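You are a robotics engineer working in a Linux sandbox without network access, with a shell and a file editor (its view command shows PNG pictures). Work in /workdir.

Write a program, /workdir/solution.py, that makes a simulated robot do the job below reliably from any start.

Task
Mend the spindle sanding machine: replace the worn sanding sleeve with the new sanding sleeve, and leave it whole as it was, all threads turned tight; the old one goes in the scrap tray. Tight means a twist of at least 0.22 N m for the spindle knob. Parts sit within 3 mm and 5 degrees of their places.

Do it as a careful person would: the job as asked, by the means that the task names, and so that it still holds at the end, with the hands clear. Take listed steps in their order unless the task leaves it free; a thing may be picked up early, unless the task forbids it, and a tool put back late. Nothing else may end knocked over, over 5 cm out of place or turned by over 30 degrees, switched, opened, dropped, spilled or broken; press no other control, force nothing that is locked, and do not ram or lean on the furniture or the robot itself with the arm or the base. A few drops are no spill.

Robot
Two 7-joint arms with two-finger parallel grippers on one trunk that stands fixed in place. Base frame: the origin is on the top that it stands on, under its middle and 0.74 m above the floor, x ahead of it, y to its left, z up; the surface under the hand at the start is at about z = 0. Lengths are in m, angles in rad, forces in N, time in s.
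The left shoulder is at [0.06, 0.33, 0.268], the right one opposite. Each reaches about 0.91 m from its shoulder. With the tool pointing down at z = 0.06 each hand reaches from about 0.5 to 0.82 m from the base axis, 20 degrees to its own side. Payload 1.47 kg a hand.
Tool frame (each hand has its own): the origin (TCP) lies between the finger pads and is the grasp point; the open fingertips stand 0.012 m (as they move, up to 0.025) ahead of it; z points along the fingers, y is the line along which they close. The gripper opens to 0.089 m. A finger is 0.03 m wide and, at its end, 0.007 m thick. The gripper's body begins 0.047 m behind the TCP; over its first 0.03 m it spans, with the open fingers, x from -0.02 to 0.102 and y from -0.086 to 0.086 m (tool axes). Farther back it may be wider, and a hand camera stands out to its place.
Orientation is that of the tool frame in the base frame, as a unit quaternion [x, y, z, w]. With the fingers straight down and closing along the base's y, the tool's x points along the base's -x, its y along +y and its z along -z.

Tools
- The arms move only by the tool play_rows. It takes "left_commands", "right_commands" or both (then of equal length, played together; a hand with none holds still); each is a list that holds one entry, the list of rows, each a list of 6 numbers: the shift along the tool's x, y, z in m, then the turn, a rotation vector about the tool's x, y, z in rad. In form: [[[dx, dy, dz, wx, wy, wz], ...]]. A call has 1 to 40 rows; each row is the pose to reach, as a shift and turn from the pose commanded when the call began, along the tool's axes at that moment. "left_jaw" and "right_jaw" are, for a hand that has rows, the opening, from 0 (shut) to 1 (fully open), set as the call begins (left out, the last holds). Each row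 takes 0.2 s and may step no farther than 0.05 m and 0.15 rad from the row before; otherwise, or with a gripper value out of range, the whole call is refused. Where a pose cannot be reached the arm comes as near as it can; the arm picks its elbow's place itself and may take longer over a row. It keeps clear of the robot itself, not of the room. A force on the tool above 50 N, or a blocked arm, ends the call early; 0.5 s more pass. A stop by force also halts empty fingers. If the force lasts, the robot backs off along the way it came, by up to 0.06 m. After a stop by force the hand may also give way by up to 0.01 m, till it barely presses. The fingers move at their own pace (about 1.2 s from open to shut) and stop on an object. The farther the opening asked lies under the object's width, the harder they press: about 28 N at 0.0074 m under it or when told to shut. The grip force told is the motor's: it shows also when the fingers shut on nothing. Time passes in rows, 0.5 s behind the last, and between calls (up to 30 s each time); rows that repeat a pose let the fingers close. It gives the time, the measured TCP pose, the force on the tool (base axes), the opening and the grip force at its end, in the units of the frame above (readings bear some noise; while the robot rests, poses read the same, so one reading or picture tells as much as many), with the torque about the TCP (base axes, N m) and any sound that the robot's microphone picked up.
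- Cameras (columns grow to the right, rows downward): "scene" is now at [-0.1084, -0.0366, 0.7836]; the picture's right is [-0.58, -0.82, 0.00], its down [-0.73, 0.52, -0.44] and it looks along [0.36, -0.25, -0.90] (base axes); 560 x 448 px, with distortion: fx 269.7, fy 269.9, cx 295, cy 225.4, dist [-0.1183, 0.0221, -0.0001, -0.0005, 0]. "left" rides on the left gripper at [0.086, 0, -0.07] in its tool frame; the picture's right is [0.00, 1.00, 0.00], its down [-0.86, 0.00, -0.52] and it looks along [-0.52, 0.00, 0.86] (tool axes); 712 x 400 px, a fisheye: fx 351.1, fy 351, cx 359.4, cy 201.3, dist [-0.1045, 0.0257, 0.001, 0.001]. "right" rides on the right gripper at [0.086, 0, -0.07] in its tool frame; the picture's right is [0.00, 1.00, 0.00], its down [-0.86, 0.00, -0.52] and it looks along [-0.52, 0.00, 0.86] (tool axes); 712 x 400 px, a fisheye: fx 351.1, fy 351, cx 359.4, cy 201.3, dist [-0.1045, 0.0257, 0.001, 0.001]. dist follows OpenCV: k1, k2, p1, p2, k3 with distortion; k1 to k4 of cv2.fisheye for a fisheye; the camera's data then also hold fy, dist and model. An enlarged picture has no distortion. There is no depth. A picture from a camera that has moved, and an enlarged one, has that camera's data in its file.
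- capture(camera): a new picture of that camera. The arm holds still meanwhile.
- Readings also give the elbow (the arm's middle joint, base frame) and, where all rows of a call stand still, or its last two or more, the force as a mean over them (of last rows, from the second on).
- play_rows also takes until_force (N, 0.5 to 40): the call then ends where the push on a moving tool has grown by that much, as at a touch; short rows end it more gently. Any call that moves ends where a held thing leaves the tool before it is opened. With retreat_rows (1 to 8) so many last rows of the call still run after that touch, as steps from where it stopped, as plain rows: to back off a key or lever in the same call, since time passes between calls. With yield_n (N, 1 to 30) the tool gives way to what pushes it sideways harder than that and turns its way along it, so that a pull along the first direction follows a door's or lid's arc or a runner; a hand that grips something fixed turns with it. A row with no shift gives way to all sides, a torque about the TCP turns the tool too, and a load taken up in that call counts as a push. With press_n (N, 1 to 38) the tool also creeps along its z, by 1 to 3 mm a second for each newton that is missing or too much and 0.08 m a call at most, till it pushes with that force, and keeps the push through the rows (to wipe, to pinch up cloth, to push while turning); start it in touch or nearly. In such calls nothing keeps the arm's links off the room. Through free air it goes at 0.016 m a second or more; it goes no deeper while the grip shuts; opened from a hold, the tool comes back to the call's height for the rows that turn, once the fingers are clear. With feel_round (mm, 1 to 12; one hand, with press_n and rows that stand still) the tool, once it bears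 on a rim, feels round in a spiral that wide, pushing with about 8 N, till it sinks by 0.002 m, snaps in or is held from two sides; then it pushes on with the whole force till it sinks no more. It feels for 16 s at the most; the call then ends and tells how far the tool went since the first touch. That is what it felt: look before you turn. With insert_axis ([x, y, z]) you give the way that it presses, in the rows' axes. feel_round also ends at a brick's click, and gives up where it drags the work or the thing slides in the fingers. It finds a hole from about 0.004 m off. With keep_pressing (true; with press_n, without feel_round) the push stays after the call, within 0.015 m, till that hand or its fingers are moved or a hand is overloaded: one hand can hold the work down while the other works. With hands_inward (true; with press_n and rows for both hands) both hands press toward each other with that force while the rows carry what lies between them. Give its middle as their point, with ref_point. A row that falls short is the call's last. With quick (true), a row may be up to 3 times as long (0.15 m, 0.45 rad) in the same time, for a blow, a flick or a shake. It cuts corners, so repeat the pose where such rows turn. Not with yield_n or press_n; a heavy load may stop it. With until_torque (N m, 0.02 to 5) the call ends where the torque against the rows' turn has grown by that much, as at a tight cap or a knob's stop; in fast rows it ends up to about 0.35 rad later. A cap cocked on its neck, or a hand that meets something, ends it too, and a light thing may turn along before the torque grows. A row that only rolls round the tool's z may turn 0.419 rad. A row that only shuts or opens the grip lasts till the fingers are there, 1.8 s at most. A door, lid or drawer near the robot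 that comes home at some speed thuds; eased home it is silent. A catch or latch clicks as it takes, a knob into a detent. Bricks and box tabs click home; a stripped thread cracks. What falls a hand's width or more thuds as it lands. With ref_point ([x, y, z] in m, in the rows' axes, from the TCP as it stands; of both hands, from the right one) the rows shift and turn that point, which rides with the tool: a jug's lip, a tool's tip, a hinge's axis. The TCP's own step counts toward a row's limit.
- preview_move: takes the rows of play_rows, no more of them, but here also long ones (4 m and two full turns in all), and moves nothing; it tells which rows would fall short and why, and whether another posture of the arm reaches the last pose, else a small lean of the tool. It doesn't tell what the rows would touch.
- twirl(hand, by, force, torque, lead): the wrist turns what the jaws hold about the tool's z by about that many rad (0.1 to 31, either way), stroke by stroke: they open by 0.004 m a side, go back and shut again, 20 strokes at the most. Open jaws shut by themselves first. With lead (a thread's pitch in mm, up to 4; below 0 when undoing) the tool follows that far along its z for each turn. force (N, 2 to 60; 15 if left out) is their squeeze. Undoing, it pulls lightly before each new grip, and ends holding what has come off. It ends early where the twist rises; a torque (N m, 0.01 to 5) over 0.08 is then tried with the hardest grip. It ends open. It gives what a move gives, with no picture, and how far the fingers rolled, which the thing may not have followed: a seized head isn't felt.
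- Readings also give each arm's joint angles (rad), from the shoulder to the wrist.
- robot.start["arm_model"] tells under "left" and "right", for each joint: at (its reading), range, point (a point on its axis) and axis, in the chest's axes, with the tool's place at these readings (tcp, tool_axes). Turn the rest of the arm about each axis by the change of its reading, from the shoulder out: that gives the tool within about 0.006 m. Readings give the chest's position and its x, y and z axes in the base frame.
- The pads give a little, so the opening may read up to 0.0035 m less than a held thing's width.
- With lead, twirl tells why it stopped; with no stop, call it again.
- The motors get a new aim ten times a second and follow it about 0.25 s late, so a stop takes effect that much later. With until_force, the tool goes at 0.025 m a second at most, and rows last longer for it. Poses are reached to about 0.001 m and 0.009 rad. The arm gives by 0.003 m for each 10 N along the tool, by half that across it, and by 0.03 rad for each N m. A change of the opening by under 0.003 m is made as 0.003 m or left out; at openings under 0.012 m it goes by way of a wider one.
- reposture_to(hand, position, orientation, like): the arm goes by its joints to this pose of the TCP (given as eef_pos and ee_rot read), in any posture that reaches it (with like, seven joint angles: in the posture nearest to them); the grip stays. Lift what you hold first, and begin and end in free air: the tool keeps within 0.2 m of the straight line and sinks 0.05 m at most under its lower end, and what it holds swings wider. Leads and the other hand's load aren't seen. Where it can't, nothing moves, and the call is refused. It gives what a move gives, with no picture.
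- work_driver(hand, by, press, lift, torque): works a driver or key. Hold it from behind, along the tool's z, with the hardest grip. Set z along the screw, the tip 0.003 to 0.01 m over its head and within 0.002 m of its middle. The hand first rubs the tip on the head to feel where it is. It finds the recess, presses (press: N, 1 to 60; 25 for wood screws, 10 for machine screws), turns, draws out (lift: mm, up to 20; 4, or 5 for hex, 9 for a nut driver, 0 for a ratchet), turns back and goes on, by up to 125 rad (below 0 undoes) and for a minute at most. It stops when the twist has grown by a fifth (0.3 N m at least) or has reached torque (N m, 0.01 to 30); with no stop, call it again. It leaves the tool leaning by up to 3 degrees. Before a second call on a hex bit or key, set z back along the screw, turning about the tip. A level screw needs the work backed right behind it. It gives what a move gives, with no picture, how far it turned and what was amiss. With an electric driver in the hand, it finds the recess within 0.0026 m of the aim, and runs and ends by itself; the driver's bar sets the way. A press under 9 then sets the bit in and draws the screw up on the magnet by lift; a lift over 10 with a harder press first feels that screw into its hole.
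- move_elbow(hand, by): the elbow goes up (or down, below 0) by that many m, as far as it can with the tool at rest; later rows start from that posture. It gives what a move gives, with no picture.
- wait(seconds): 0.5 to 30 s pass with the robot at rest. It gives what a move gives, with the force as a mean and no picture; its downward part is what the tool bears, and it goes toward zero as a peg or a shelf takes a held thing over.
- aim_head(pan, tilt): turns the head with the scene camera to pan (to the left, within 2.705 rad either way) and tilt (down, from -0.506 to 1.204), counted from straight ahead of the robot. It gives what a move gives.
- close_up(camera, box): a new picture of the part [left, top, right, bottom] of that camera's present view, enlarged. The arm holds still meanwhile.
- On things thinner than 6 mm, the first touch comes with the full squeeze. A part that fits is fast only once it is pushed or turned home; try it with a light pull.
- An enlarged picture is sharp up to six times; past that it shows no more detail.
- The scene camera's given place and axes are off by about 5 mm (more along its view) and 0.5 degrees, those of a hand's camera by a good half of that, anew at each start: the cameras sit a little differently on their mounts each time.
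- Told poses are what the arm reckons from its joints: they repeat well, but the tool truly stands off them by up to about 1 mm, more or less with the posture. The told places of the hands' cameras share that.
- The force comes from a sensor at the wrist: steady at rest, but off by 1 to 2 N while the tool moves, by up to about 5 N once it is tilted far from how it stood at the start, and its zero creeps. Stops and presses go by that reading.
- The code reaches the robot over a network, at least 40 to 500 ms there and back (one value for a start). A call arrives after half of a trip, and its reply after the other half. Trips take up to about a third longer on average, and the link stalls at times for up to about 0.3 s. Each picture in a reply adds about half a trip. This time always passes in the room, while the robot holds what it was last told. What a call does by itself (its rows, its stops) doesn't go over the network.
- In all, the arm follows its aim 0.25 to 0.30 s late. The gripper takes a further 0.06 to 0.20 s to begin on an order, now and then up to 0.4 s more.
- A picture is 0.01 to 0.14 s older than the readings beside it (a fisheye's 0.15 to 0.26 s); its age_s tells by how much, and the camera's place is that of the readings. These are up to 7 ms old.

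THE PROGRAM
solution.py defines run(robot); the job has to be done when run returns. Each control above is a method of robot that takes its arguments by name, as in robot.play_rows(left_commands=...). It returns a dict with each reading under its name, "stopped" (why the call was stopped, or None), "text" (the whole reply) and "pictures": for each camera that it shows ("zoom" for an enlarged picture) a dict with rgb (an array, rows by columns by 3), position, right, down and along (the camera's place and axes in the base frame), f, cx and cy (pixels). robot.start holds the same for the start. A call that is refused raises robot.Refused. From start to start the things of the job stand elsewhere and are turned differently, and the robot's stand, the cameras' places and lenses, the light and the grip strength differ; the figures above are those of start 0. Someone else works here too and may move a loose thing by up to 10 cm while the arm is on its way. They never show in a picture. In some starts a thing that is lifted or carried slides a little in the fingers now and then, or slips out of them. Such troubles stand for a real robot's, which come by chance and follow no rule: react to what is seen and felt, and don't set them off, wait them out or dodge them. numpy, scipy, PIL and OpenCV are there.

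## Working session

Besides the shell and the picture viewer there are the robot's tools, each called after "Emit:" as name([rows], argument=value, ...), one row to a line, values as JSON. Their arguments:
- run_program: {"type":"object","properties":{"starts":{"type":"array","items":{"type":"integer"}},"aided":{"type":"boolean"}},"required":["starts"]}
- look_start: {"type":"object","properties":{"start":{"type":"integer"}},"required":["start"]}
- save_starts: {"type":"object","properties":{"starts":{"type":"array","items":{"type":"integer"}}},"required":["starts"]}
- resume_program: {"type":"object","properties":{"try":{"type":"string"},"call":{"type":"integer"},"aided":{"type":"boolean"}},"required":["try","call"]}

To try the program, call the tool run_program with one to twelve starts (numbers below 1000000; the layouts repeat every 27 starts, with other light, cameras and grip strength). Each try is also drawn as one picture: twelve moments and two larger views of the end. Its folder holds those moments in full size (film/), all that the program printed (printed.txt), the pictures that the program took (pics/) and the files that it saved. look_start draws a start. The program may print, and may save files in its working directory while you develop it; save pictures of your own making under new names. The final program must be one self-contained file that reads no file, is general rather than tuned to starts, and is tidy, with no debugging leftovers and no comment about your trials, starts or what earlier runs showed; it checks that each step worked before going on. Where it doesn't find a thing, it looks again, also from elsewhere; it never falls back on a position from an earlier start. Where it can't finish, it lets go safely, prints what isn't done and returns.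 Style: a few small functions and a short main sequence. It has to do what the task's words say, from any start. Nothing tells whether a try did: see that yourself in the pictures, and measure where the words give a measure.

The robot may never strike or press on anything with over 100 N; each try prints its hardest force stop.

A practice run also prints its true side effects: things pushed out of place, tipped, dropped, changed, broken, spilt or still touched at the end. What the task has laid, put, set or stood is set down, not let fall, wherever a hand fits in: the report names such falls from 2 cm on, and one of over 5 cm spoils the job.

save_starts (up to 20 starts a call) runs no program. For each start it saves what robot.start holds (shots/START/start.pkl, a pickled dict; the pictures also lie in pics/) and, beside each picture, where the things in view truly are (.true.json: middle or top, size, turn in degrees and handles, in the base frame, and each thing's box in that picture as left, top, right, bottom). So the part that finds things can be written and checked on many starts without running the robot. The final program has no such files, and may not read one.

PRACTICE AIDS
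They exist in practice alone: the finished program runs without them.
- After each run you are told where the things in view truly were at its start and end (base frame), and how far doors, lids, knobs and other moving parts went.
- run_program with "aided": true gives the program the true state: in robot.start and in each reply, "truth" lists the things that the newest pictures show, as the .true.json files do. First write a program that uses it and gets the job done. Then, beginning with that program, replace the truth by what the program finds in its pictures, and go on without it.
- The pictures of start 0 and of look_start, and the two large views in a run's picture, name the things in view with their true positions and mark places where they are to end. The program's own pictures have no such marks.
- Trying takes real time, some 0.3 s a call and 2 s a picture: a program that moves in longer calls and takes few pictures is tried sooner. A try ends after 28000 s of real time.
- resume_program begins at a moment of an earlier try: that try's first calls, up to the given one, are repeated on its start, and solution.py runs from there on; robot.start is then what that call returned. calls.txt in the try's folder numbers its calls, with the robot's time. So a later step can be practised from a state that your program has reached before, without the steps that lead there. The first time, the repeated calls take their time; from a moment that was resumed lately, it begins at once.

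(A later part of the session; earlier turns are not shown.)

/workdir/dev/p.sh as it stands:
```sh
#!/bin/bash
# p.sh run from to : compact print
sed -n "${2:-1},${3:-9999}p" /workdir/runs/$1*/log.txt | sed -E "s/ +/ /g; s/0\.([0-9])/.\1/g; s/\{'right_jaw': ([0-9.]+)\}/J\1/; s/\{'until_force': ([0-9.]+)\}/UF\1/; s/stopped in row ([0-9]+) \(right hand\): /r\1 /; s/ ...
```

```bash
cd /workdir; n=$(grep -n "!!" runs/046_start43/log.txt | head -1 | cut -d: -f1); W=200 dev/p.sh 046_start43 $((n-16)) $((n+22)); echo; n=$(grep -n "== screw_on" runs/046_start4/log.txt | head -1 | cut -d: -f1); W=170 dev/p.sh 046_start4 $n 9999 | grep -v " wait" | cut -c1-170
```

```text
== fetch new sleeve t=318.1
 STATE {"n": 168, "mount": [.0012330341459031264, -8.570816905918946e-05, .0050506769732987416, .004178969856667421, .0034960100494828374], "known": {"machine": [.28963090315534756, -.2456266342617794
== pick_up new sleeve t=318.1
 #169 play19 t=323.3 p=[ .1188 -.1177 .3001] yaw=1.299 z=[ .001 -.002] F=[-.1, -.1, -.4] T=.0 w=.0664 
 #170 capture new [.121, -.117, .038]/0 drum[.449, .011, .005]/0 spin[.301, -.02, .013]/0 worn[.279, -.576, .042]/0
 #171 close_up 
 * examine new sleeve .88 [ .1207 -.1179 .0375] tilt=0 hd=.00 (1.4s)
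 #172 preview every row is in reach
 #173 play5 t=327.8 p=[ .1201 -.118 .3009] yaw=.795 z=[ .001 -.002] F=[-.2, .0, -.4] T=.0 w=.0664 
 #174 play34 {'until_force': 8, 'right_jaw': .74} t=335.4 p=[ .1196 -.118 .1398] yaw=.795 z=[-.001 -.003] F=[.0, .0, -.1] T=.01 w=.0664 
 #175 capture new [.121, -.117, .038]/0 drum[.449, .011, .005]/0 spin[.301, -.02, .013]/0 worn[.279, -.576, .042]/0
 #176 close_up 
 * examine new sleeve .86 [ .1204 -.1177 .0375] tilt=0 hd=.51 (1.9s)
 #177 play2 J.74 t=339.5 p=[ .1203 -.1174 .1403] yaw=.795 z=[-.001 -.003] F=[-.1, .2, -.3] T=.01 w=.0664 
 #178 play15 UF8 t=343.3 p=[ .1199 -.1177 .0752] yaw=.786 z=[-.001 -.003] F=[-.2, .0, -.2] T=.01 w=.0664 
 #179 play1 J.43 t=344.9 p=[ .1199 -.1177 .0752] yaw=.786 z=[-.002 -.001] F=[-.3, .1, -.2] T=.0 w=.0383 
!! Mishap: the fingers missed the new sleeve.
== let_go t=344.9
 #180 play1 J.84 t=346.5 p=[ .1199 -.1177 .0752] yaw=.786 z=[-.001 -.003] F=[-.2, -.1, -.4] T=.02 w=.0751 
 #181 play7 t=348.7 p=[ .1204 -.1184 .3006] yaw=.786 z=[.002 .005] F=[-.3, .0, -.5] T=.0 w=.0751 
== fetch new sleeve t=348.7
 STATE {"n": 181, "mount": [.0012330341459031264, -8.570816905918946e-05, .0050506769732987416, .004178969856667421, .0034960100494828374], "known": {"machine": [.28963090315534756, -.2456266342617794
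== pick_up new sleeve t=348.7
 #182 play5 t=35.5 p=[ .1205 -.1183 .3003] yaw=1.294 z=[-.002 .003] F=[-.3, -.1, -.4] T=-.01 w=.0751 
 #183 capture new [.074, -.159, .038]/0 drum[.449, .011, .005]/0 spin[.301, -.02, .013]/0 worn[.279, -.576, .042]/0
 #184 close_up 
 * examine new sleeve .18 [ .0891 -.1433 .0375] tilt=0 hd=-.06 (.3s)
 #185 capture new [.074, -.159, .038]/0 drum[.449, .011, .005]/0 spin[.301, -.02, .013]/0 worn[.279, -.576, .042]/0
 * search new sleeve n=273 [ .9821 .075 -.16 .0375] (.2s)
 #186 play3 t=353.8 p=[ .075 -.1602 .3001] yaw=1.482 z=[.001 .001] F=[-.1, .2, -.1] T=.0 w=.0751 
 #187 capture new [.074, -.159, .038]/0 drum[.449, .011, .005]/0 spin[.301, -.02, .013]/0 worn[.279, -.576, .042]/0
 #188 close_up 
 * examine new sleeve .88 [ .0739 -.1598 .0375] tilt=0 hd=-.02 (.3s)
 #189 preview every row is in reach
 #190 play7 t=357.5 p=[ .0744 -.1597 .2998] yaw=.769 z=[ .001 -.002] F=[-.3, .2, -.4] T=.0 w=.0751 
 #191 play33 {'until_force': 8, 'right_jaw': .74} t=364.9 p=[ .0738 -.1601 .1398] yaw=.769 z=[ .001 -.002] F=[-.4, .1, -.5] T=.0 w=.0664 
 #192 capture new [.074, -.159, .038]/0 drum[.449, .011, .005]/0 spin[.301, -.02, .013]/0 worn[.279, -.576, .042]/0
 #193 close_up 
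 * examine new sleeve .84 [ .0734 -.1598 .0375] tilt=0 hd=-.21 (.4s)

== screw_on knob t=416.4
== fit knob t=416.4
 #226 play7 t=418.5 p=[.3 .0394 .2602] yaw=1.485 z=[-.004 -.001] F=[.9, -.1, -.3] T=-.01 w=.0364 
 #227 play9 t=421.0 p=[ .2898 -.1949 .2602] yaw=.532 z=[-.001 .002] F=[.5, .3, -.6] T=-.01 w=.0364 
 #228 capture HELD [ .6 -.6 .2]/0 new [.29, -.195, .106]/0 drum[.29, -.195, .149]/0 spin[.29, -.194, .243]/0 worn[.275, -.527, .042]/0
 * examine machine .76 [ .2899 -.1952 .068 ] tilt=0 hd=-.02 (.1s)
 #229 play2 t=422.5 p=[ .29 -.1957 .2246] yaw=.537 z=[-.001 .004] F=[.4, .3, -.5] T=.0 w=.0364 
 #230 capture HELD [ 1.2 -0. .6]/0 new [.29, -.195, .106]/0 drum[.29, -.195, .149]/0 spin[.291, -.195, .207]/0 worn[.275, -.527, .042]/0
 * measure machine .78 [ .2895 -.1952 .068 ] tilt=0 hd=.00 (.0s)
 * in_hand knob .85 [ .291 -.195 .208] tilt=0 hd=.54 rel=[ 1.2 -0. -.4] tip=[-.2 -0. ] (.0s)
 #231 play6 UF8 t=424.8 p=[ .2889 -.1956 .204 ] yaw=.537 z=[-.001 .004] F=[.4, .0, -.4] T=-.01 w=.0364 
 #232 play11 UF4 t=427.1 p=[ .2891 -.1956 .1919] yaw=.534 z=[-.001 .002] F=[.7, .3, .3] T=-.01 w=.0364 STOP r8 force
 #233 play1 J.66 t=428.6 p=[ .289 -.1956 .1918] yaw=.534 z=[-.001 .002] F=[.4, .1, -.2] T=.0 w=.0583 
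 #234 play4 t=43.1 p=[ .2892 -.1958 .3002] yaw=.534 z=[-.001 .002] F=[.6, .2, -.2] T=-.01 w=.0583 
 #235 play2 t=431.2 p=[ .2895 -.1948 .2999] yaw=.537 z=[-.001 .002] F=[.4, .2, -.1] T=-.01 w=.0583 
 #236 capture new [.29, -.195, .106]/0 drum[.29, -.194, .149]/0 spin[.29, -.195, .175]/0 worn[.275, -.527, .042]/0
 * examine machine .76 [ .2895 -.1949 .068 ] tilt=0 hd=.02 (.0s)
 #237 play3 t=432.8 p=[ .2893 -.1953 .2201] yaw=.534 z=[-.002 .001] F=[.4, .3, .0] T=-.01 w=.0583 
 #238 capture new [.29, -.195, .106]/0 drum[.29, -.194, .149]/0 spin[.29, -.195, .175]/0 worn[.275, -.527, .042]/0
 * measure machine .78 [ .2895 -.1949 .068 ] tilt=0 hd=.00 (.0s)
 * on_spindle knob .71 [ .2898 -.1949 .1752] tilt=0 hd=.53 (.0s)
 #239 play18 J.66 t=437.4 p=[ .2896 -.195 .2203] yaw=2.626 z=[0. 0.] F=[.6, .1, -.1] T=-.01 w=.0583 
 #240 play7 UF8 t=439.5 p=[ .2898 -.1948 .1923] yaw=2.624 z=[0. 0.] F=[.4, .1, -.1] T=-.01 w=.0583 
 #241 play1 J.0 t=441.5 p=[ .2895 -.1951 .1923] yaw=2.624 z=[-.001 -.002] F=[.4, .0, -.1] T=-.01 w=.0364 
 #242 play21 {'until_torque': .15, 'press_n': 4} t=446.4 p=[ .2901 -.1953 .1916] yaw=-.520 z=[-.001 .002] F=[-.7, -.2, 3.0] T=.03 w=.0364 
 #243 play2 t=447.5 p=[ .2901 -.1954 .1916] yaw=-.520 z=[-.001 .002] F=[2.3, 1.5, -4.3] T=-.01 w=.0364 
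 #244 play1 t=448.4 p=[ .2901 -.1953 .1916] yaw=-.518 z=[-.001 .002] F=[-.9, -.5, 2.3] T=-.03 w=.0364 
 -> threaded True
 #245 play1 J.56 t=449.7 p=[ .2893 -.195 .1901] yaw=-.518 z=[-.001 .002] F=[.4, .3, .1] T=-.01 w=.0497 
 #246 play8 t=452.1 p=[ .2896 -.1952 .1902] yaw=2.628 z=[-.001 .004] F=[.5, .4, -.1] T=.0 w=.0497 
 #247 play2 t=453.2 p=[ .2895 -.1953 .1899] yaw=2.628 z=[-.001 .002] F=[.5, .2, .0] T=-.01 w=.0497 
 #248 play1 J.0 t=454.7 p=[ .2896 -.1952 .19 ] yaw=2.626 z=[ .001 -.002] F=[.7, .9, .1] T=.01 w=.0364 
 #249 play11 {'until_torque': .15} t=457.6 p=[ .2899 -.195 .1891] yaw=-.516 z=[ .001 -.002] F=[6.1, -2.9, .1] T=-.04 w=.0364 
 #250 play1 J.56 t=459.3 p=[ .29 -.1949 .189 ] yaw=-.520 z=[ .001 -.002] F=[.7, .1, .0] T=-.01 w=.0497 
 #251 play8 t=461.7 p=[ .2891 -.1951 .1902] yaw=2.634 z=[ .001 -.002] F=[.7, .2, .5] T=-.01 w=.0497 
 #252 play2 t=462.8 p=[ .2891 -.1951 .1903] yaw=2.626 z=[ .003 -.003] F=[.6, .2, .2] T=-.01 w=.0497 
 #253 play1 J.0 t=464.4 p=[ .2893 -.195 .1904] yaw=2.624 z=[ .003 -.005] F=[.4, .1, .3] T=-.02 w=.0364 
 #254 play11 {'until_torque': .15} t=467.2 p=[ .2903 -.1955 .1897] yaw=-.528 z=[-.002 .001] F=[3.6, -2.5, .6] T=.03 w=.0364 
 #255 play1 J.56 t=468.9 p=[ .2903 -.1955 .1896] yaw=-.530 z=[-.002 .001] F=[.6, .2, .1] T=-.01 w=.0497 
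 #256 play8 t=471.2 p=[ .2903 -.1944 .1902] yaw=2.626 z=[ .004 -.001] F=[.4, .1, -.2] T=-.01 w=.0497 
 #257 play2 t=472.3 p=[ .2894 -.1948 .1894] yaw=2.611 z=[ .004 -.001] F=[.4, .3, .0] T=-.01 w=.0497 
 #258 play1 J.0 t=473.8 p=[ .2893 -.195 .1894] yaw=2.611 z=[ .001 -.002] F=[-.1, -1.0, .5] T=.0 w=.0364 
 #259 play11 {'until_torque': .15} t=476.7 p=[ .2904 -.1953 .1887] yaw=-.532 z=[0. 0.] F=[5.2, -2.5, -.1] T=.01 w=.0364 
 #260 play1 J.56 t=478.4 p=[ .2904 -.1953 .1886] yaw=-.537 z=[0. 0.] F=[.7, .3, .1] T=.0 w=.0497 
 #261 play8 t=48.7 p=[ .2896 -.1939 .1901] yaw=2.613 z=[0. 0.] F=[.4, .3, .1] T=-.01 w=.0497 
 #262 play2 t=481.8 p=[ .2895 -.1939 .1899] yaw=2.609 z=[0. 0.] F=[.5, .3, .0] T=-.01 w=.0497 
 #263 play1 J.0 t=483.3 p=[ .2892 -.1948 .1899] yaw=2.611 z=[0. 0.] F=[-.5, -.4, 2.5] T=.01 w=.0364 
 #264 play11 {'until_torque': .15} t=486.2 p=[ .2905 -.1954 .1893] yaw=-.538 z=[0. 0.] F=[4.0, -2.4, -.1] T=.03 w=.0364 
 #265 play1 J.56 t=487.7 p=[ .2906 -.1954 .1892] yaw=-.545 z=[0. 0.] F=[.5, .1, .0] T=-.01 w=.0497 
 #266 play8 t=49.0 p=[ .289 -.1948 .189 ] yaw=2.613 z=[.001 .002] F=[.4, .1, .0] T=-.01 w=.0497 
 #267 play2 t=491.1 p=[ .2896 -.195 .1881] yaw=2.601 z=[0. 0.] F=[.4, .3, -.1] T=.0 w=.0497 
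 #268 play1 J.0 t=492.6 p=[ .2895 -.1951 .1882] yaw=2.603 z=[0. 0.] F=[.4, .2, .4] T=.01 w=.0364 
 #269 play11 {'until_torque': .15} t=495.5 p=[ .2898 -.1954 .1873] yaw=-.549 z=[0. 0.] F=[4.5, -1.8, -.2] T=.03 w=.0364 
 #270 play1 J.56 t=497.2 p=[ .2899 -.1954 .1872] yaw=-.555 z=[0. 0.] F=[.5, .1, -.2] T=-.01 w=.0497 
 #271 play8 t=499.5 p=[ .2892 -.1946 .1885] yaw=2.601 z=[.001 .002] F=[.5, .2, -.1] T=-.01 w=.0497 
 #272 play2 t=50.6 p=[ .2892 -.1946 .1886] yaw=2.590 z=[0. 0.] F=[.4, .2, .0] T=-.01 w=.0497 
 #273 play1 J.0 t=502.1 p=[ .2891 -.1948 .1886] yaw=2.590 z=[ .002 -.001] F=[.0, -.5, .5] T=.0 w=.0364 
 #274 play11 {'until_torque': .15} t=504.9 p=[ .2906 -.1955 .1877] yaw=-.557 z=[-.001 .002] F=[3.1, -2.9, .1] T=.03 w=.0364 
 #275 play1 J.56 t=506.4 p=[ .2906 -.1955 .1877] yaw=-.559 z=[-.001 .002] F=[.5, .2, -.2] T=-.01 w=.0497 
 #276 play8 t=508.7 p=[ .2895 -.1946 .1883] yaw=2.590 z=[-.002 -.006] F=[.6, .3, -.1] T=-.01 w=.0497 
 #277 play2 t=509.8 p=[ .2896 -.1944 .1869] yaw=2.587 z=[-.002 -.008] F=[.4, .3, -.1] T=-.01 w=.0497 
 #278 play1 J.0 t=511.3 p=[ .2894 -.1948 .187 ] yaw=2.587 z=[-.001 -.004] F=[-.6, -1.8, .9] T=-.01 w=.0364 
 #279 play11 {'until_torque': .15} t=514.2 p=[ .2901 -.1951 .1864] yaw=-.561 z=[.001 .002] F=[2.7, -4.1, .0] T=.03 w=.0364 
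 #280 play1 J.56 t=515.9 p=[ .2901 -.1952 .1863] yaw=-.566 z=[-.001 .002] F=[.7, .4, .0] T=-.01 w=.0497 
 #281 play8 t=518.2 p=[ .2898 -.1946 .1866] yaw=2.592 z=[-.001 .002] F=[.4, .2, .0] T=-.01 w=.0497 
 #282 play2 t=519.3 p=[ .2898 -.1946 .1868] yaw=2.578 z=[ .008 -.002] F=[.4, .2, .0] T=-.01 w=.0497 
 #283 play1 J.0 t=52.8 p=[ .2895 -.195 .1868] yaw=2.578 z=[ .005 -.004] F=[-.6, -1.2, .7] T=-.01 w=.0364 
 #284 play11 {'until_torque': .15} t=523.7 p=[ .2899 -.195 .1859] yaw=-.570 z=[-.002 -.001] F=[2.4, -4.4, .0] T=.02 w=.0364 
 #285 play1 J.56 t=525.4 p=[ .2899 -.1951 .1858] yaw=-.574 z=[-.002 -.001] F=[.3, .2, -.1] T=-.01 w=.0497 
 #286 play8 t=527.7 p=[ .2896 -.1945 .1863] yaw=2.582 z=[-.001 -.004] F=[.3, .3, -.1] T=-.02 w=.0497 
 #287 play2 t=528.8 p=[ .2896 -.1946 .1854] yaw=2.568 z=[.002 .001] F=[.2, .4, .1] T=-.01 w=.0497 
 #288 play1 J.0 t=53.2 p=[ .2894 -.1949 .1854] yaw=2.568 z=[.002 .001] F=[-.6, -1.0, .5] T=.0 w=.0364 
 #289 play11 {'until_torque': .15} t=533.1 p=[ .2899 -.1953 .1847] yaw=-.576 z=[-.001 -.002] F=[5.5, -3.8, .0] T=.01 w=.0364 
 #290 play1 J.56 t=534.9 p=[ .29 -.1953 .1846] yaw=-.574 z=[-.004 -.001] F=[.1, .2, .1] T=-.01 w=.0497 
 #291 play8 t=537.2 p=[ .29 -.1948 .1852] yaw=2.568 z=[.001 .004] F=[.4, .6, .0] T=-.01 w=.0497 
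 #292 play2 t=538.3 p=[ .2899 -.1948 .1852] yaw=2.561 z=[.001 .004] F=[.3, .5, .1] T=-.01 w=.0497 
 #293 play1 J.0 t=539.5 p=[ .2898 -.1952 .1852] yaw=2.570 z=[-.001 .002] F=[-.3, -1.8, .7] T=.0 w=.0364 
 #294 play11 {'until_torque': .15} t=542.8 p=[ .2898 -.1951 .1845] yaw=-.580 z=[-.004 .001] F=[-4.3, -6.6, 1.9] T=.02 w=.0364 
 #295 play1 J.56 t=544.5 p=[ .2899 -.1947 .1846] yaw=-.580 z=[-.003 .003] F=[.1, .5, .2] T=-.01 w=.0497 
 #296 play8 t=546.9 p=[ .2895 -.1944 .1849] yaw=2.570 z=[-.001 -.002] F=[.0, .4, .0] T=-.02 w=.0497 
 #297 play2 t=548.0 p=[ .2895 -.1944 .185 ] yaw=2.570 z=[-.001 -.004] F=[.2, .3, .0] T=-.01 w=.0497 
 #298 play1 J.0 t=549.5 p=[ .2894 -.1948 .1848] yaw=2.564 z=[-.001 -.004] F=[-1.8, -2.5, 1.6] T=-.02 w=.0364 
 #299 play11 {'until_torque': .15} t=552.8 p=[ .2901 -.1952 .1838] yaw=-.574 z=[-.002 .001] F=[2.3, -.6, .3] T=-.14 w=.0364 STOP r11 the torque grew by the amount asked; 
== tighten t=552.8
 #300 play1 J.56 t=553.8 p=[ .2901 -.1952 .1838] yaw=-.566 z=[-.002 .001] F=[.2, .2, .0] T=-.01 w=.0497 
 #301 play6 t=555.7 p=[ .2903 -.1953 .184 ] yaw=1.534 z=[-.004 .001] F=[.3, .4, .0] T=-.01 w=.0497 
 #302 play2 t=556.8 p=[ .2902 -.1952 .1831] yaw=1.528 z=[-.003 .003] F=[.2, .2, -.1] T=-.01 w=.0497 
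 #303 play1 J.0 t=558.3 p=[ .2897 -.1948 .1832] yaw=1.528 z=[ .001 -.001] F=[1.7, -1.3, .9] T=-.08 w=.0364 
 #304 play1 t=559.2 p=[ .2897 -.1947 .1831] yaw=1.473 z=[ .001 -.004] F=[-3.5, -2.2, 3.8] T=.18 w=.0364 
 -> twist .017499999999999998
 #313 play1 t=569.2 p=[ .2897 -.1948 .183 ] yaw=1.408 z=[ .001 -.002] F=[-2.6, -2.5, 2.5] T=.14 w=.0364 
 -> twist .01875
 #322 play1 t=579.3 p=[ .2897 -.1948 .1829] yaw=1.350 z=[ .001 -.002] F=[3.2, -.2, -.1] T=.12 w=.0364 
 -> twist .1525
 #331 play1 t=589.4 p=[ .2897 -.1948 .1828] yaw=1.287 z=[ .001 -.004] F=[2.1, .0, -.1] T=.15 w=.0364 
 -> twist .13
 #340 play1 t=599.4 p=[ .2898 -.1948 .1828] yaw=1.223 z=[ .001 -.004] F=[1.0, -2.7, 1.0] T=.26 w=.0364 
 -> twist .2
 #349 play1 t=609.6 p=[ .2897 -.1952 .1828] yaw=1.158 z=[ .001 -.004] F=[1.6, -.5, .3] T=.42 w=.0364 
 -> twist .27375000000000005
 #358 play1 t=619.8 p=[ .2899 -.1953 .1829] yaw=1.098 z=[ .004 -.002] F=[-.6, .0, .0] T=.83 w=.0367 
 -> twist .1775
 #367 play1 t=63.0 p=[ .2895 -.1954 .1827] yaw=1.033 z=[ .002 -.003] F=[-1.1, -1.7, .1] T=.69 w=.0367 
 -> twist .2525
 #376 play1 t=64.1 p=[ .2899 -.1953 .1829] yaw=.974 z=[ .003 -.005] F=[-1.1, 1.1, .0] T=.93 w=.0367 
 -> twist .35875
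 #385 play1 t=65.2 p=[ .2891 -.1947 .1826] yaw=.902 z=[ .003 -.005] F=[-.6, 2.1, .1] T=.72 w=.0367 
 -> twist .35125
 #394 play1 t=66.4 p=[ .2895 -.195 .1829] yaw=.839 z=[ .002 -.005] F=[1.0, -.6, .1] T=.72 w=.0367 
 -> twist .4025
 #403 play8 t=671.8 p=[ .2938 -.1921 .1828] yaw=.816 z=[-.006 -.002] F=[-5.1, -2.2, .5] T=-.11 w=.0364 
 #404 play1 J.66 t=673.5 p=[ .2938 -.192 .1827] yaw=.816 z=[-.003 -.003] F=[.1, .3, .1] T=-.01 w=.0583 
 #405 play4 t=675.0 p=[ .2953 -.1921 .3005] yaw=.816 z=[0. .004] F=[.3, .2, -.1] T=-.01 w=.0583 
 #406 play4 t=676.5 p=[ .2898 -.1955 .3003] yaw=.518 z=[.003 .003] F=[.2, .3, .2] T=.0 w=.0583 
 #407 capture new [.294, -.192, .106]/0 drum[.294, -.192, .148]/0 spin[.294, -.192, .166]/0 worn[.275, -.527, .042]/0
 * examine machine .78 [ .2938 -.1922 .068 ] tilt=0 hd=.01 (.0s)
 #408 play4 t=678.4 p=[ .2936 -.1924 .2202] yaw=.518 z=[.003 .003] F=[.2, .3, .0] T=.0 w=.0583 
 #409 capture new [.294, -.192, .106]/0 drum[.294, -.192, .148]/0 spin[.294, -.192, .166]/0 worn[.275, -.527, .042]/0
 * measure machine .80 [ .2936 -.1926 .068 ] tilt=0 hd=.00 (.0s)
 * on_spindle knob .78 [ .2939 -.1927 .1661] tilt=0 hd=.81 (.0s)
== check_tray t=678.4
 #410 play3 t=68.0 p=[ .2944 -.1927 .2998] yaw=.518 z=[.001 .004] F=[.0, .2, .2] T=-.01 w=.0583 
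 #411 play11 t=682.9 p=[ .2716 -.5268 .2997] yaw=-.747 z=[.001 .002] F=[.1, .4, .1] T=-.01 w=.0583 
 #412 capture new [.294, -.192, .106]/0 drum[.294, -.192, .148]/0 spin[.294, -.192, .166]/0 worn[.275, -.527, .042]/0
 #413 close_up 
 * examine worn sleeve .62 [ .2727 -.5261 .0375] tilt=0 hd=.20 (1.0s)
 #414 play2 t=685.5 p=[ .273 -.5246 .2997] yaw=-.745 z=[0. 0.] F=[.1, .1, .2] T=-.01 w=.0583 
 #415 capture new [.294, -.192, .106]/0 drum[.294, -.192, .148]/0 spin[.294, -.192, .166]/0 worn[.275, -.527, .042]/0
 * examine tray .82 [ .2752 -.5242 .015 ] tilt=0 hd=.03 (.2s)
!! The new sleeve is fitted, the knob is tight and the worn sleeve is in the tray.
< truncated lines 172-896 >
...8, .3] T=.01 w=.048 
 #203 play14 t=387.0 p=[ .1661 -.1096 .2602] yaw=1.119 z=[.001 .003] F=[.3, .8, .3] T=.01 w=.048 
 #204 capture HELD [ .4 -.3 6.2]/0 new [.166, -.109, .106]/0 drum[.166, -.109, .241]/0 spin[.387, -.171, .013]/0 worn[.389, -.354, .042]/0
 * examine machine .78 [ .166 -.1097 .068 ] tilt=0 hd=.01 (.1s)
 #205 play3 t=388.7 p=[ .1662 -.11 .2115] yaw=1.119 z=[.001 .003] F=[.1, .8, .6] T=.02 w=.048 
 #206 capture HELD [ .8 -.6 6.5]/0 new [.166, -.109, .106]/0 drum[.166, -.109, .192]/0 spin[.387, -.171, .013]/0 worn[.389, -.354, .042]/0
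 * measure machine .78 [ .1658 -.11 .068 ] tilt=0 hd=.00 (.0s)
 * in_hand washer .74 [ .1663 -.1097 .1919] tilt=0 hd=1.12 rel=[ .2 -.1 6.6] tip=[ .1 -0. ] (.0s)
 #207 play4 UF8 t=39.7 p=[ .1657 -.1102 .1983] yaw=1.119 z=[.001 .003] F=[.0, .7, .6] T=.01 w=.048 
 #208 play20 UF4 t=395.0 p=[ .1659 -.11 .1679] yaw=1.119 z=[.001 .003] F=[-.1, .3, 1.4] T=.02 w=.048 STOP r18 force
 #209 play1 J.79 t=396.4 p=[ .1659 -.11 .1678] yaw=1.119 z=[.001 .003] F=[.1, .7, .8] T=.02 w=.07 
 #210 play5 t=398.1 p=[ .1661 -.1103 .3001] yaw=1.119 z=[.001 .003] F=[.3, .7, .7] T=.01 w=.07 
 #211 play2 t=399.2 p=[ .1656 -.11 .3 ] yaw=1.119 z=[.001 .003] F=[.2, .5, .7] T=.01 w=.07 
 #212 capture new [.166, -.109, .106]/0 drum[.166, -.109, .149]/0 spin[.387, -.171, .013]/0 worn[.389, -.354, .042]/0
 * examine machine .78 [ .1659 -.1098 .068 ] tilt=0 hd=.02 (.0s)
 #213 play4 t=401.1 p=[ .1661 -.1101 .2198] yaw=1.119 z=[.001 .003] F=[.1, .7, 1.0] T=.02 w=.07 
 #214 capture new [.166, -.109, .106]/0 drum[.166, -.109, .149]/0 spin[.387, -.171, .013]/0 worn[.389, -.354, .042]/0
 * measure machine .77 [ .1658 -.1098 .068 ] tilt=0 hd=.00 (.0s)
 * on_spindle washer .75 [ .1661 -.1096 .1482] tilt=0 hd=.00 (.0s)
== fetch knob t=401.1
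 STATE {"n": 214, "mount": [-9.692265421513598e-06, -.001926187496656427, -1.0013778381621264e-05, -.0012492630479336523, .0003095188341845017], "known": {"machine": [.16
== pick_up knob t=401.1
 #215 play4 t=403.0 p=[ .1659 -.1102 .2997] yaw=1.119 z=[.001 .003] F=[.2, .7, .6] T=.01 w=.07 
 #216 play8 t=405.3 p=[ .3873 -.1724 .3001] yaw=.450 z=[-.001 -.004] F=[-.1, .8, .8] T=.02 w=.07 
 #217 capture new [.166, -.109, .106]/0 drum[.166, -.109, .149]/0 spin[.387, -.171, .013]/0 worn[.389, -.354, .042]/0
 #218 close_up 
 * examine knob .67 [ .3874 -.173 .013 ] tilt=0 hd=.54 (1.9s)
 #219 preview every row is in reach
 #220 play9 t=41.6 p=[ .3876 -.1721 .3005] yaw=-.507 z=[0. 0.] F=[.2, .5, .8] T=.02 w=.07 
 #221 play40 {'until_force': 8, 'right_jaw': .66} t=419.7 p=[ .3874 -.173 .095 ] yaw=-.507 z=[.001 .002] F=[.1, .7, .8] T=.02 w=.0587 
 #222 capture new [.166, -.109, .106]/0 drum[.166, -.109, .149]/0 spin[.387, -.171, .013]/0 worn[.389, -.354, .042]/0
 #223 close_up 
 * examine knob .66 [ .3868 -.1714 .013 ] tilt=0 hd=.55 (2.6s)
 #224 play2 J.66 t=424.1 p=[ .3866 -.1716 .0949] yaw=-.507 z=[0. 0.] F=[.2, .7, .9] T=.01 w=.0587 
 #225 play14 UF8 t=427.6 p=[ .3864 -.1713 .0303] yaw=-.507 z=[0. 0.] F=[.3, .9, .9] T=.02 w=.0587 
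 #226 play1 J.0 t=429.2 p=[ .3864 -.1712 .0304] yaw=-.505 z=[.001 .002] F=[.2, 1.1, 1.0] T=.01 w=.0365 
== screw_on knob t=429.2
== fit knob t=429.2
 #227 play7 t=431.3 p=[ .3868 -.1713 .2595] yaw=-.507 z=[0. 0.] F=[.1, .8, .3] T=.01 w=.0365 
 #228 play14 t=434.8 p=[ .1655 -.1095 .2594] yaw=1.119 z=[ .001 -.002] F=[.2, .5, .4] T=.02 w=.0365 
 #229 capture HELD [.7 .2 .4]/0 new [.166, -.109, .106]/0 drum[.166, -.109, .149]/0 spin[.166, -.109, .242]/0 worn[.389, -.354, .042]/0
 * examine machine .78 [ .1659 -.1099 .068 ] tilt=0 hd=.00 (.0s)
 #230 play2 t=436.4 p=[ .1656 -.1101 .224 ] yaw=1.119 z=[ .001 -.002] F=[.0, .7, .7] T=.02 w=.0365 
 #231 capture HELD [ 1.2 -.2 1. ]/0 new [.166, -.109, .106]/0 drum[.166, -.109, .149]/0 spin[.166, -.109, .206]/0 worn[.389, -.354, .042]/0
 * measure machine .78 [ .1659 -.11 .068 ] tilt=0 hd=.00 (.0s)
 * in_hand knob .86 [ .166 -.1092 .2069] tilt=0 hd=1.12 rel=[ .9 -.1 .1] tip=[-.2 -0. ] (.0s)
 #232 play5 UF8 t=438.5 p=[ .1657 -.1108 .204 ] yaw=1.119 z=[ .001 -.002] F=[.0, .6, .5] T=.02 w=.0365 
 #233 play10 UF4 t=44.7 p=[ .1656 -.1106 .1926] yaw=1.119 z=[0. 0.] F=[.4, .9, 1.2] T=.02 w=.0365 STOP r8 force
 #234 play1 J.66 t=442.0 p=[ .1656 -.1106 .1925] yaw=1.119 z=[0. 0.] F=[.0, .9, .9] T=.02 w=.0585 
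 #235 play4 t=443.5 p=[ .1655 -.1105 .2999] yaw=1.117 z=[0. 0.] F=[.0, .7, .8] T=.01 w=.0585 
 #236 play2 t=444.6 p=[ .1658 -.1095 .3001] yaw=1.127 z=[-.002 -.001] F=[.1, .6, .7] T=.02 w=.0585 
 #237 capture new [.166, -.109, .106]/0 drum[.166, -.11, .149]/0 spin[.166, -.11, .175]/0 worn[.389, -.354, .042]/0
 * examine machine .77 [ .1659 -.1103 .068 ] tilt=0 hd=-.03 (.0s)
 #238 play4 t=446.6 p=[ .1659 -.1109 .2196] yaw=1.127 z=[-.002 -.001] F=[.1, .7, 1.0] T=.02 w=.0585 
 #239 capture new [.166, -.109, .106]/0 drum[.166, -.11, .149]/0 spin[.166, -.11, .175]/0 worn[.389, -.354, .042]/0
 * measure machine .77 [ .1658 -.1102 .068 ] tilt=0 hd=.00 (.0s)
 * on_spindle knob .70 [ .1659 -.1098 .1751] tilt=0 hd=.07 (.0s)
 #240 play18 J.66 t=451.3 p=[ .1663 -.11 .2197] yaw=-3.070 z=[-.002 -0. ] F=[.1, .7, .7] T=.02 w=.0585 
 #241 play7 UF8 t=453.4 p=[ .166 -.1099 .192 ] yaw=-3.070 z=[-.002 -.002] F=[.2, .6, .9] T=.02 w=.0585 
 #242 play1 J.0 t=455.4 p=[ .166 -.11 .1921] yaw=-3.068 z=[-.002 -.002] F=[.2, .7, 1.0] T=.04 w=.0365 
 #243 play21 {'until_torque': .15, 'press_n': 4} t=46.3 p=[ .166 -.11 .1911] yaw=.072 z=[.002 0. ] F=[-.8, -.3, 4.0] T=.06 w=.0365 
 #244 play2 t=461.4 p=[ .166 -.11 .1911] yaw=.072 z=[.002 0. ] F=[1.1, 4.5, -5.4] T=.03 w=.0365 
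 #245 play1 t=462.3 p=[ .166 -.11 .1911] yaw=.076 z=[.002 0. ] F=[-.8, -.5, 3.7] T=-.02 w=.0365 
 -> threaded True
 #246 play1 J.56 t=463.6 p=[ .1662 -.1099 .1907] yaw=.076 z=[.002 0. ] F=[.1, .8, 1.0] T=.02 w=.0495 
 #247 play6 t=465.5 p=[ .1661 -.1103 .1905] yaw=2.170 z=[-.004 .002] F=[.0, .7, .7] T=.01 w=.0495 
 #248 play2 t=466.6 p=[ .1657 -.11 .1907] yaw=2.172 z=[-.002 .001] F=[-.2, .8, .5] T=.03 w=.0495 
 #249 play1 J.0 t=468.1 p=[ .166 -.1099 .1908] yaw=2.174 z=[-.002 .001] F=[1.4, 1.3, 1.1] T=.03 w=.0365 
 #250 play11 {'until_torque': .15} t=471.8 p=[ .166 -.11 .19 ] yaw=-.969 z=[-.002 .001] F=[.7, 2.2, -1.6] T=-.02 w=.0365 
 #251 play1 J.56 t=473.9 p=[ .1658 -.11 .1907] yaw=-.969 z=[-0. -.004] F=[.1, .6, .8] T=.02 w=.0495 
 #252 play8 t=476.2 p=[ .1659 -.1097 .191 ] yaw=2.179 z=[-.004 -.003] F=[.0, .7, .7] T=.02 w=.0495 
 #253 play2 t=477.3 p=[ .166 -.1098 .1911] yaw=2.172 z=[-.004 -.003] F=[.1, .7, .8] T=.02 w=.0495 
 #254 play1 J.0 t=478.9 p=[ .166 -.1098 .1911] yaw=2.172 z=[-.004 -.003] F=[-.2, .7, 1.0] T=.03 w=.0365 
 #255 play11 {'until_torque': .15} t=481.8 p=[ .166 -.11 .1904] yaw=-.972 z=[.001 .002] F=[.2, .5, .8] T=.01 w=.0365 
 #256 play1 J.56 t=483.1 p=[ .166 -.11 .1903] yaw=-.972 z=[.001 .002] F=[.3, .8, .9] T=.02 w=.0495 
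 #257 play8 t=485.4 p=[ .1661 -.1102 .1903] yaw=2.177 z=[0. 0.] F=[.0, .9, .6] T=.02 w=.0495 
 #258 play2 t=486.5 p=[ .1661 -.11 .1893] yaw=2.170 z=[-.001 -.002] F=[.1, .9, .7] T=.01 w=.0495 
 #259 play1 J.0 t=487.8 p=[ .1661 -.11 .1894] yaw=2.170 z=[-.001 -.002] F=[-.1, .5, 1.1] T=.04 w=.0365 
 #260 play11 {'until_torque': .15} t=491.5 p=[ .1657 -.1096 .1887] yaw=-.977 z=[0. 0.] F=[.5, 2.5, -1.8] T=-.02 w=.0365 
 #261 play1 J.56 t=493.4 p=[ .1659 -.1098 .1896] yaw=-.974 z=[0. 0.] F=[-.1, .9, .7] T=.02 w=.0495 
 #262 play11 t=496.3 p=[ .1655 -.1098 .1903] yaw=-3.066 z=[-0. .002] F=[-.1, 1.2, 1.2] T=.03 w=.0495 
 #263 play2 t=497.4 p=[ .1655 -.1101 .1897] yaw=-3.068 z=[ 0. -.002] F=[.0, .9, .8] T=.02 w=.0495 
 #264 play1 J.0 t=498.9 p=[ .1655 -.11 .1898] yaw=-3.068 z=[ 0. -.002] F=[-.2, 1.4, .9] T=.04 w=.0365 
 #265 play11 {'until_torque': .15} t=501.9 p=[ .1664 -.11 .189 ] yaw=.064 z=[0. 0.] F=[4.9, -.7, .6] T=.05 w=.0365 
 #266 play1 J.56 t=503.4 p=[ .1664 -.11 .1889] yaw=.062 z=[0. 0.] F=[.1, 1.0, .8] T=.01 w=.0495 
 #267 play8 t=505.8 p=[ .1661 -.1098 .1894] yaw=-3.068 z=[ 0. -.004] F=[.1, .9, .6] T=.03 w=.0495 
 #268 play2 t=506.9 p=[ .1659 -.1102 .1881] yaw=-3.078 z=[ 0. -.004] F=[.1, 1.1, .8] T=.02 w=.0495 
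 #269 play1 J.0 t=508.4 p=[ .1659 -.1099 .1883] yaw=-3.078 z=[ .002 -.002] F=[-.1, 1.1, 1.2] T=.03 w=.0365 
 #270 play11 {'until_torque': .15} t=511.4 p=[ .1659 -.11 .1874] yaw=.064 z=[0. 0.] F=[.4, .9, .7] T=.02 w=.0365 
 #271 play1 J.56 t=512.7 p=[ .1658 -.11 .1883] yaw=.062 z=[0. 0.] F=[.0, 1.0, .7] T=.01 w=.0495 
 #272 play8 t=515.0 p=[ .1658 -.1098 .1888] yaw=-3.072 z=[.002 0. ] F=[-.1, 1.1, .8] T=.02 w=.0495 
 #273 play2 t=516.3 p=[ .1658 -.11 .1874] yaw=-3.078 z=[ .002 -.002] F=[.0, 1.0, .9] T=.02 w=.0495 
 #274 play1 J.0 t=517.8 p=[ .1658 -.1099 .1876] yaw=-3.078 z=[ .002 -.002] F=[-.2, 1.0, 1.0] T=.03 w=.0365 
 #275 play11 {'until_torque': .15} t=52.8 p=[ .1661 -.1098 .1867] yaw=.056 z=[0. 0.] F=[4.8, .1, .7] T=.05 w=.0365 
 #276 play1 J.56 t=522.5 p=[ .1661 -.1098 .1867] yaw=.052 z=[0. 0.] F=[.0, .8, .5] T=.02 w=.0495 
 #277 play8 t=524.8 p=[ .1656 -.1099 .1876] yaw=-3.074 z=[.002 0. ] F=[.1, .6, .7] T=.02 w=.0495 
 #278 play2 t=526.0 p=[ .1655 -.1098 .1869] yaw=-3.086 z=[.002 0. ] F=[-.1, .9, .6] T=.02 w=.0495 
 #279 play1 J.0 t=527.3 p=[ .1656 -.1099 .187 ] yaw=-3.086 z=[.002 0. ] F=[-.1, .8, 1.1] T=.03 w=.0365 
 #280 play11 {'until_torque': .15} t=53.2 p=[ .1663 -.1098 .1863] yaw=.046 z=[0. 0.] F=[5.1, -.1, .5] T=.06 w=.0365 
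 #281 play1 J.56 t=531.9 p=[ .1664 -.1097 .1864] yaw=.044 z=[0. 0.] F=[-.1, 1.0, .6] T=.01 w=.0495 
 #282 play8 t=534.2 p=[ .1656 -.1091 .1872] yaw=-3.088 z=[-.002 .004] F=[-.1, .9, .7] T=.02 w=.0495 
 #283 play2 t=535.4 p=[ .1655 -.1101 .187 ] yaw=-3.094 z=[-.002 .002] F=[.0, .9, .8] T=.02 w=.0495 
 #284 play1 J.0 t=536.9 p=[ .1655 -.1099 .1871] yaw=-3.098 z=[-.002 .004] F=[-.2, 1.9, 1.0] T=.01 w=.0365 
 #285 play11 {'until_torque': .15} t=539.8 p=[ .1663 -.1096 .1863] yaw=.038 z=[ .004 -.004] F=[4.4, -1.6, 1.2] T=.06 w=.0365 
 #286 play1 J.56 t=541.5 p=[ .1663 -.1096 .1863] yaw=.028 z=[ .004 -.004] F=[.1, .9, .7] T=.02 w=.0495 
 #287 play8 t=543.9 p=[ .1659 -.1101 .1861] yaw=-3.094 z=[0. 0.] F=[.0, .8, .7] T=.01 w=.0495 
 #288 play2 t=545.0 p=[ .1658 -.1101 .1859] yaw=-3.112 z=[0. 0.] F=[.1, 1.0, .6] T=.02 w=.0495 
 #289 play1 J.0 t=546.5 p=[ .1657 -.1099 .186 ] yaw=-3.110 z=[0. 0.] F=[-.2, 2.0, .8] T=.03 w=.0365 
 #290 play11 {'until_torque': .15} t=549.5 p=[ .1663 -.1099 .1852] yaw=.022 z=[0. 0.] F=[5.1, 2.7, .2] T=.01 w=.0365 
 #291 play1 J.56 t=551.2 p=[ .1663 -.1099 .1851] yaw=.024 z=[-.002 -.002] F=[.1, 1.0, .7] T=.02 w=.0495 
 #292 play8 t=553.5 p=[ .1658 -.1099 .1851] yaw=-3.106 z=[-.004 -.002] F=[.2, .9, .5] T=.01 w=.0495 
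 #293 play2 t=554.6 p=[ .1659 -.1099 .1852] yaw=-3.112 z=[-.004 -.002] F=[.3, .8, .7] T=.02 w=.0495 
 #294 play1 J.0 t=556.1 p=[ .1659 -.1097 .1853] yaw=-3.114 z=[-.004 -.002] F=[.1, 1.6, .8] T=-.01 w=.0365 
 #295 play11 {'until_torque': .15} t=559.0 p=[ .1662 -.1099 .1845] yaw=.022 z=[.006 0. ] F=[3.0, -1.8, 1.9] T=.0 w=.0365 
 #296 play1 J.56 t=56.8 p=[ .1662 -.1099 .1845] yaw=.020 z=[.006 0. ] F=[.1, 1.0, .6] T=.02 w=.0495 
 #297 play8 t=563.0 p=[ .1654 -.1098 .1845] yaw=-3.110 z=[-.002 .002] F=[.1, 1.1, .7] T=.02 w=.0495 
 #298 play2 t=564.2 p=[ .1657 -.1098 .1838] yaw=-3.120 z=[0. 0.] F=[.2, 1.1, .7] T=.02 w=.0495 
 #299 play1 J.0 t=565.7 p=[ .1657 -.1099 .1839] yaw=-3.120 z=[0. 0.] F=[.3, .7, 1.0] T=.03 w=.0365 
 #300 play11 {'until_torque': .15} t=568.6 p=[ .1661 -.1099 .1829] yaw=.018 z=[ .004 -.002] F=[3.0, -1.4, .6] T=.13 w=.0365 
 #301 play1 J.56 t=57.0 p=[ .1651 -.1096 .1842] yaw=.016 z=[.004 0. ] F=[.2, .9, .8] T=.02 w=.0495 
 #302 play8 t=572.3 p=[ .1652 -.1099 .1842] yaw=-3.114 z=[-.002 -0. ] F=[.1, 1.0, .8] T=.02 w=.0495 
 #303 play2 t=573.4 p=[ .1656 -.1097 .1828] yaw=-3.126 z=[-0. .002] F=[.2, 1.1, .8] T=.03 w=.0495 
 #304 play1 J.0 t=574.7 p=[ .1656 -.1097 .1829] yaw=-3.126 z=[0. 0.] F=[.2, .8, 1.2] T=.03 w=.0365 
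 #305 play11 {'until_torque': .15} t=575.7 p=[ .1656 -.1097 .1828] yaw=3.082 z=[0. 0.] F=[2.1, 4.5, .8] T=-.05 w=.0365 STOP r2 the torque grew by the amount asked; the co
== tighten t=575.7
 #306 play1 J.56 t=577.4 p=[ .1656 -.1096 .1827] yaw=3.084 z=[-0. -.002] F=[.0, 1.0, .9] T=.02 w=.0495 
 #307 play3 t=578.8 p=[ .1654 -.1094 .1826] yaw=2.033 z=[-.001 -.002] F=[.2, 1.0, .6] T=.02 w=.0495 
 #308 play2 t=579.9 p=[ .1663 -.1099 .1839] yaw=2.039 z=[-.001 -.002] F=[.0, .9, .6] T=.02 w=.0495 
 #309 play1 J.0 t=581.9 p=[ .1661 -.11 .1839] yaw=2.039 z=[-.001 -.002] F=[.0, 1.0, .7] T=.02 w=.0365 
 #310 play1 t=582.8 p=[ .1661 -.11 .1839] yaw=1.987 z=[-.002 -.003] F=[-.8, -2.4, 2.8] T=.31 w=.0365 
 -> twist .05
 #319 play1 t=593.3 p=[ .1661 -.11 .1837] yaw=1.923 z=[-.001 -.002] F=[1.3, 2.6, .7] T=.41 w=.0365 
 -> twist .135
 #328 play1 t=603.9 p=[ .1661 -.11 .1836] yaw=1.857 z=[-.001 -.002] F=[1.8, 1.8, .9] T=.51 w=.0365 
 -> twist .21499999999999997
 #337 play1 t=614.4 p=[ .1661 -.11 .1836] yaw=1.799 z=[-.001 -.002] F=[.9, 2.3, .8] T=.6 w=.0365 
 -> twist .22875
 #346 play1 t=624.9 p=[ .166 -.11 .1835] yaw=1.739 z=[ 0. -.003] F=[2.1, -.1, 1.3] T=.66 w=.0365 
 -> twist .33375
 #355 play1 t=635.5 p=[ .166 -.11 .1835] yaw=1.681 z=[ 0. -.003] F=[.3, .2, 1.8] T=1.01 w=.0367 
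 -> twist .30624999999999997
 #364 play1 t=646.1 p=[ .1657 -.11 .1831] yaw=1.619 z=[.004 .002] F=[1.2, .0, .8] T=.9 w=.0367 
 -> twist .765
 #373 play9 t=658.1 p=[ .1675 -.106 .1828] yaw=1.588 z=[-.001 -.007] F=[-4.1, -6.3, 1.9] T=-.07 w=.0365 
 #374 play1 J.66 t=66.1 p=[ .1675 -.106 .1827] yaw=1.588 z=[-.001 -.01 ] F=[.2, 1.2, .6] T=.02 w=.0585 
 #375 play4 t=661.6 p=[ .1688 -.1039 .2998] yaw=1.588 z=[.003 0. ] F=[.3, 1.1, .7] T=.02 w=.0585 
 #376 play5 t=663.3 p=[ .1657 -.1103 .2991] yaw=1.108 z=[-.001 .002] F=[.5, 1.1, .7] T=.02 w=.0585 
 #377 capture new [.167, -.105, .106]/0 drum[.168, -.105, .148]/0 spin[.167, -.106, .166]/0 worn[.389, -.354, .042]/0
 * examine machine .77 [ .1672 -.1058 .068 ] tilt=0 hd=-.00 (.0s)
 #378 play3 t=665.0 p=[ .1676 -.1059 .2197] yaw=1.110 z=[-.001 .002] F=[.3, 1.2, .8] T=.03 w=.0585 
 #379 capture new [.167, -.105, .106]/0 drum[.168, -.105, .148]/0 spin[.167, -.106, .166]/0 worn[.389, -.354, .042]/0
 * measure machine .79 [ .1674 -.1058 .068 ] tilt=0 hd=.00 (.0s)
 * on_spindle knob .75 [ .1674 -.1057 .1659] tilt=0 hd=.54 (.0s)
== check_tray t=665.0
 #380 play4 t=667.0 p=[ .1671 -.106 .3005] yaw=1.108 z=[-.001 .002] F=[.3, .9, .6] T=.01 w=.0585 
 #381 play12 t=67.9 p=[ .3849 -.3569 .2992] yaw=-.086 z=[0. .006] F=[.0, .9, .7] T=.03 w=.0585 
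 #382 capture new [.167, -.105, .106]/0 drum[.168, -.105, .148]/0 spin[.167, -.106, .166]/0 worn[.389, -.354, .042]/0
 #383 close_up 
 * examine worn sleeve .78 [ .3872 -.3552 .0375] tilt=0 hd=.34 (1.5s)
 #384 play2 t=675.0 p=[ .3859 -.3564 .2993] yaw=-.086 z=[0. .006] F=[.3, .9, .6] T=.02 w=.0585 
 #385 capture new [.167, -.105, .106]/0 drum[.168, -.105, .148]/0 spin[.167, -.106, .166]/0 worn[.389, -.354, .042]/0
 * examine tray .83 [ .3905 -.3559 .015 ] tilt=0 hd=.82 (.2s)
!! The new sleeve is fitted, the knob is tight and the worn sleeve is in the tray.
```

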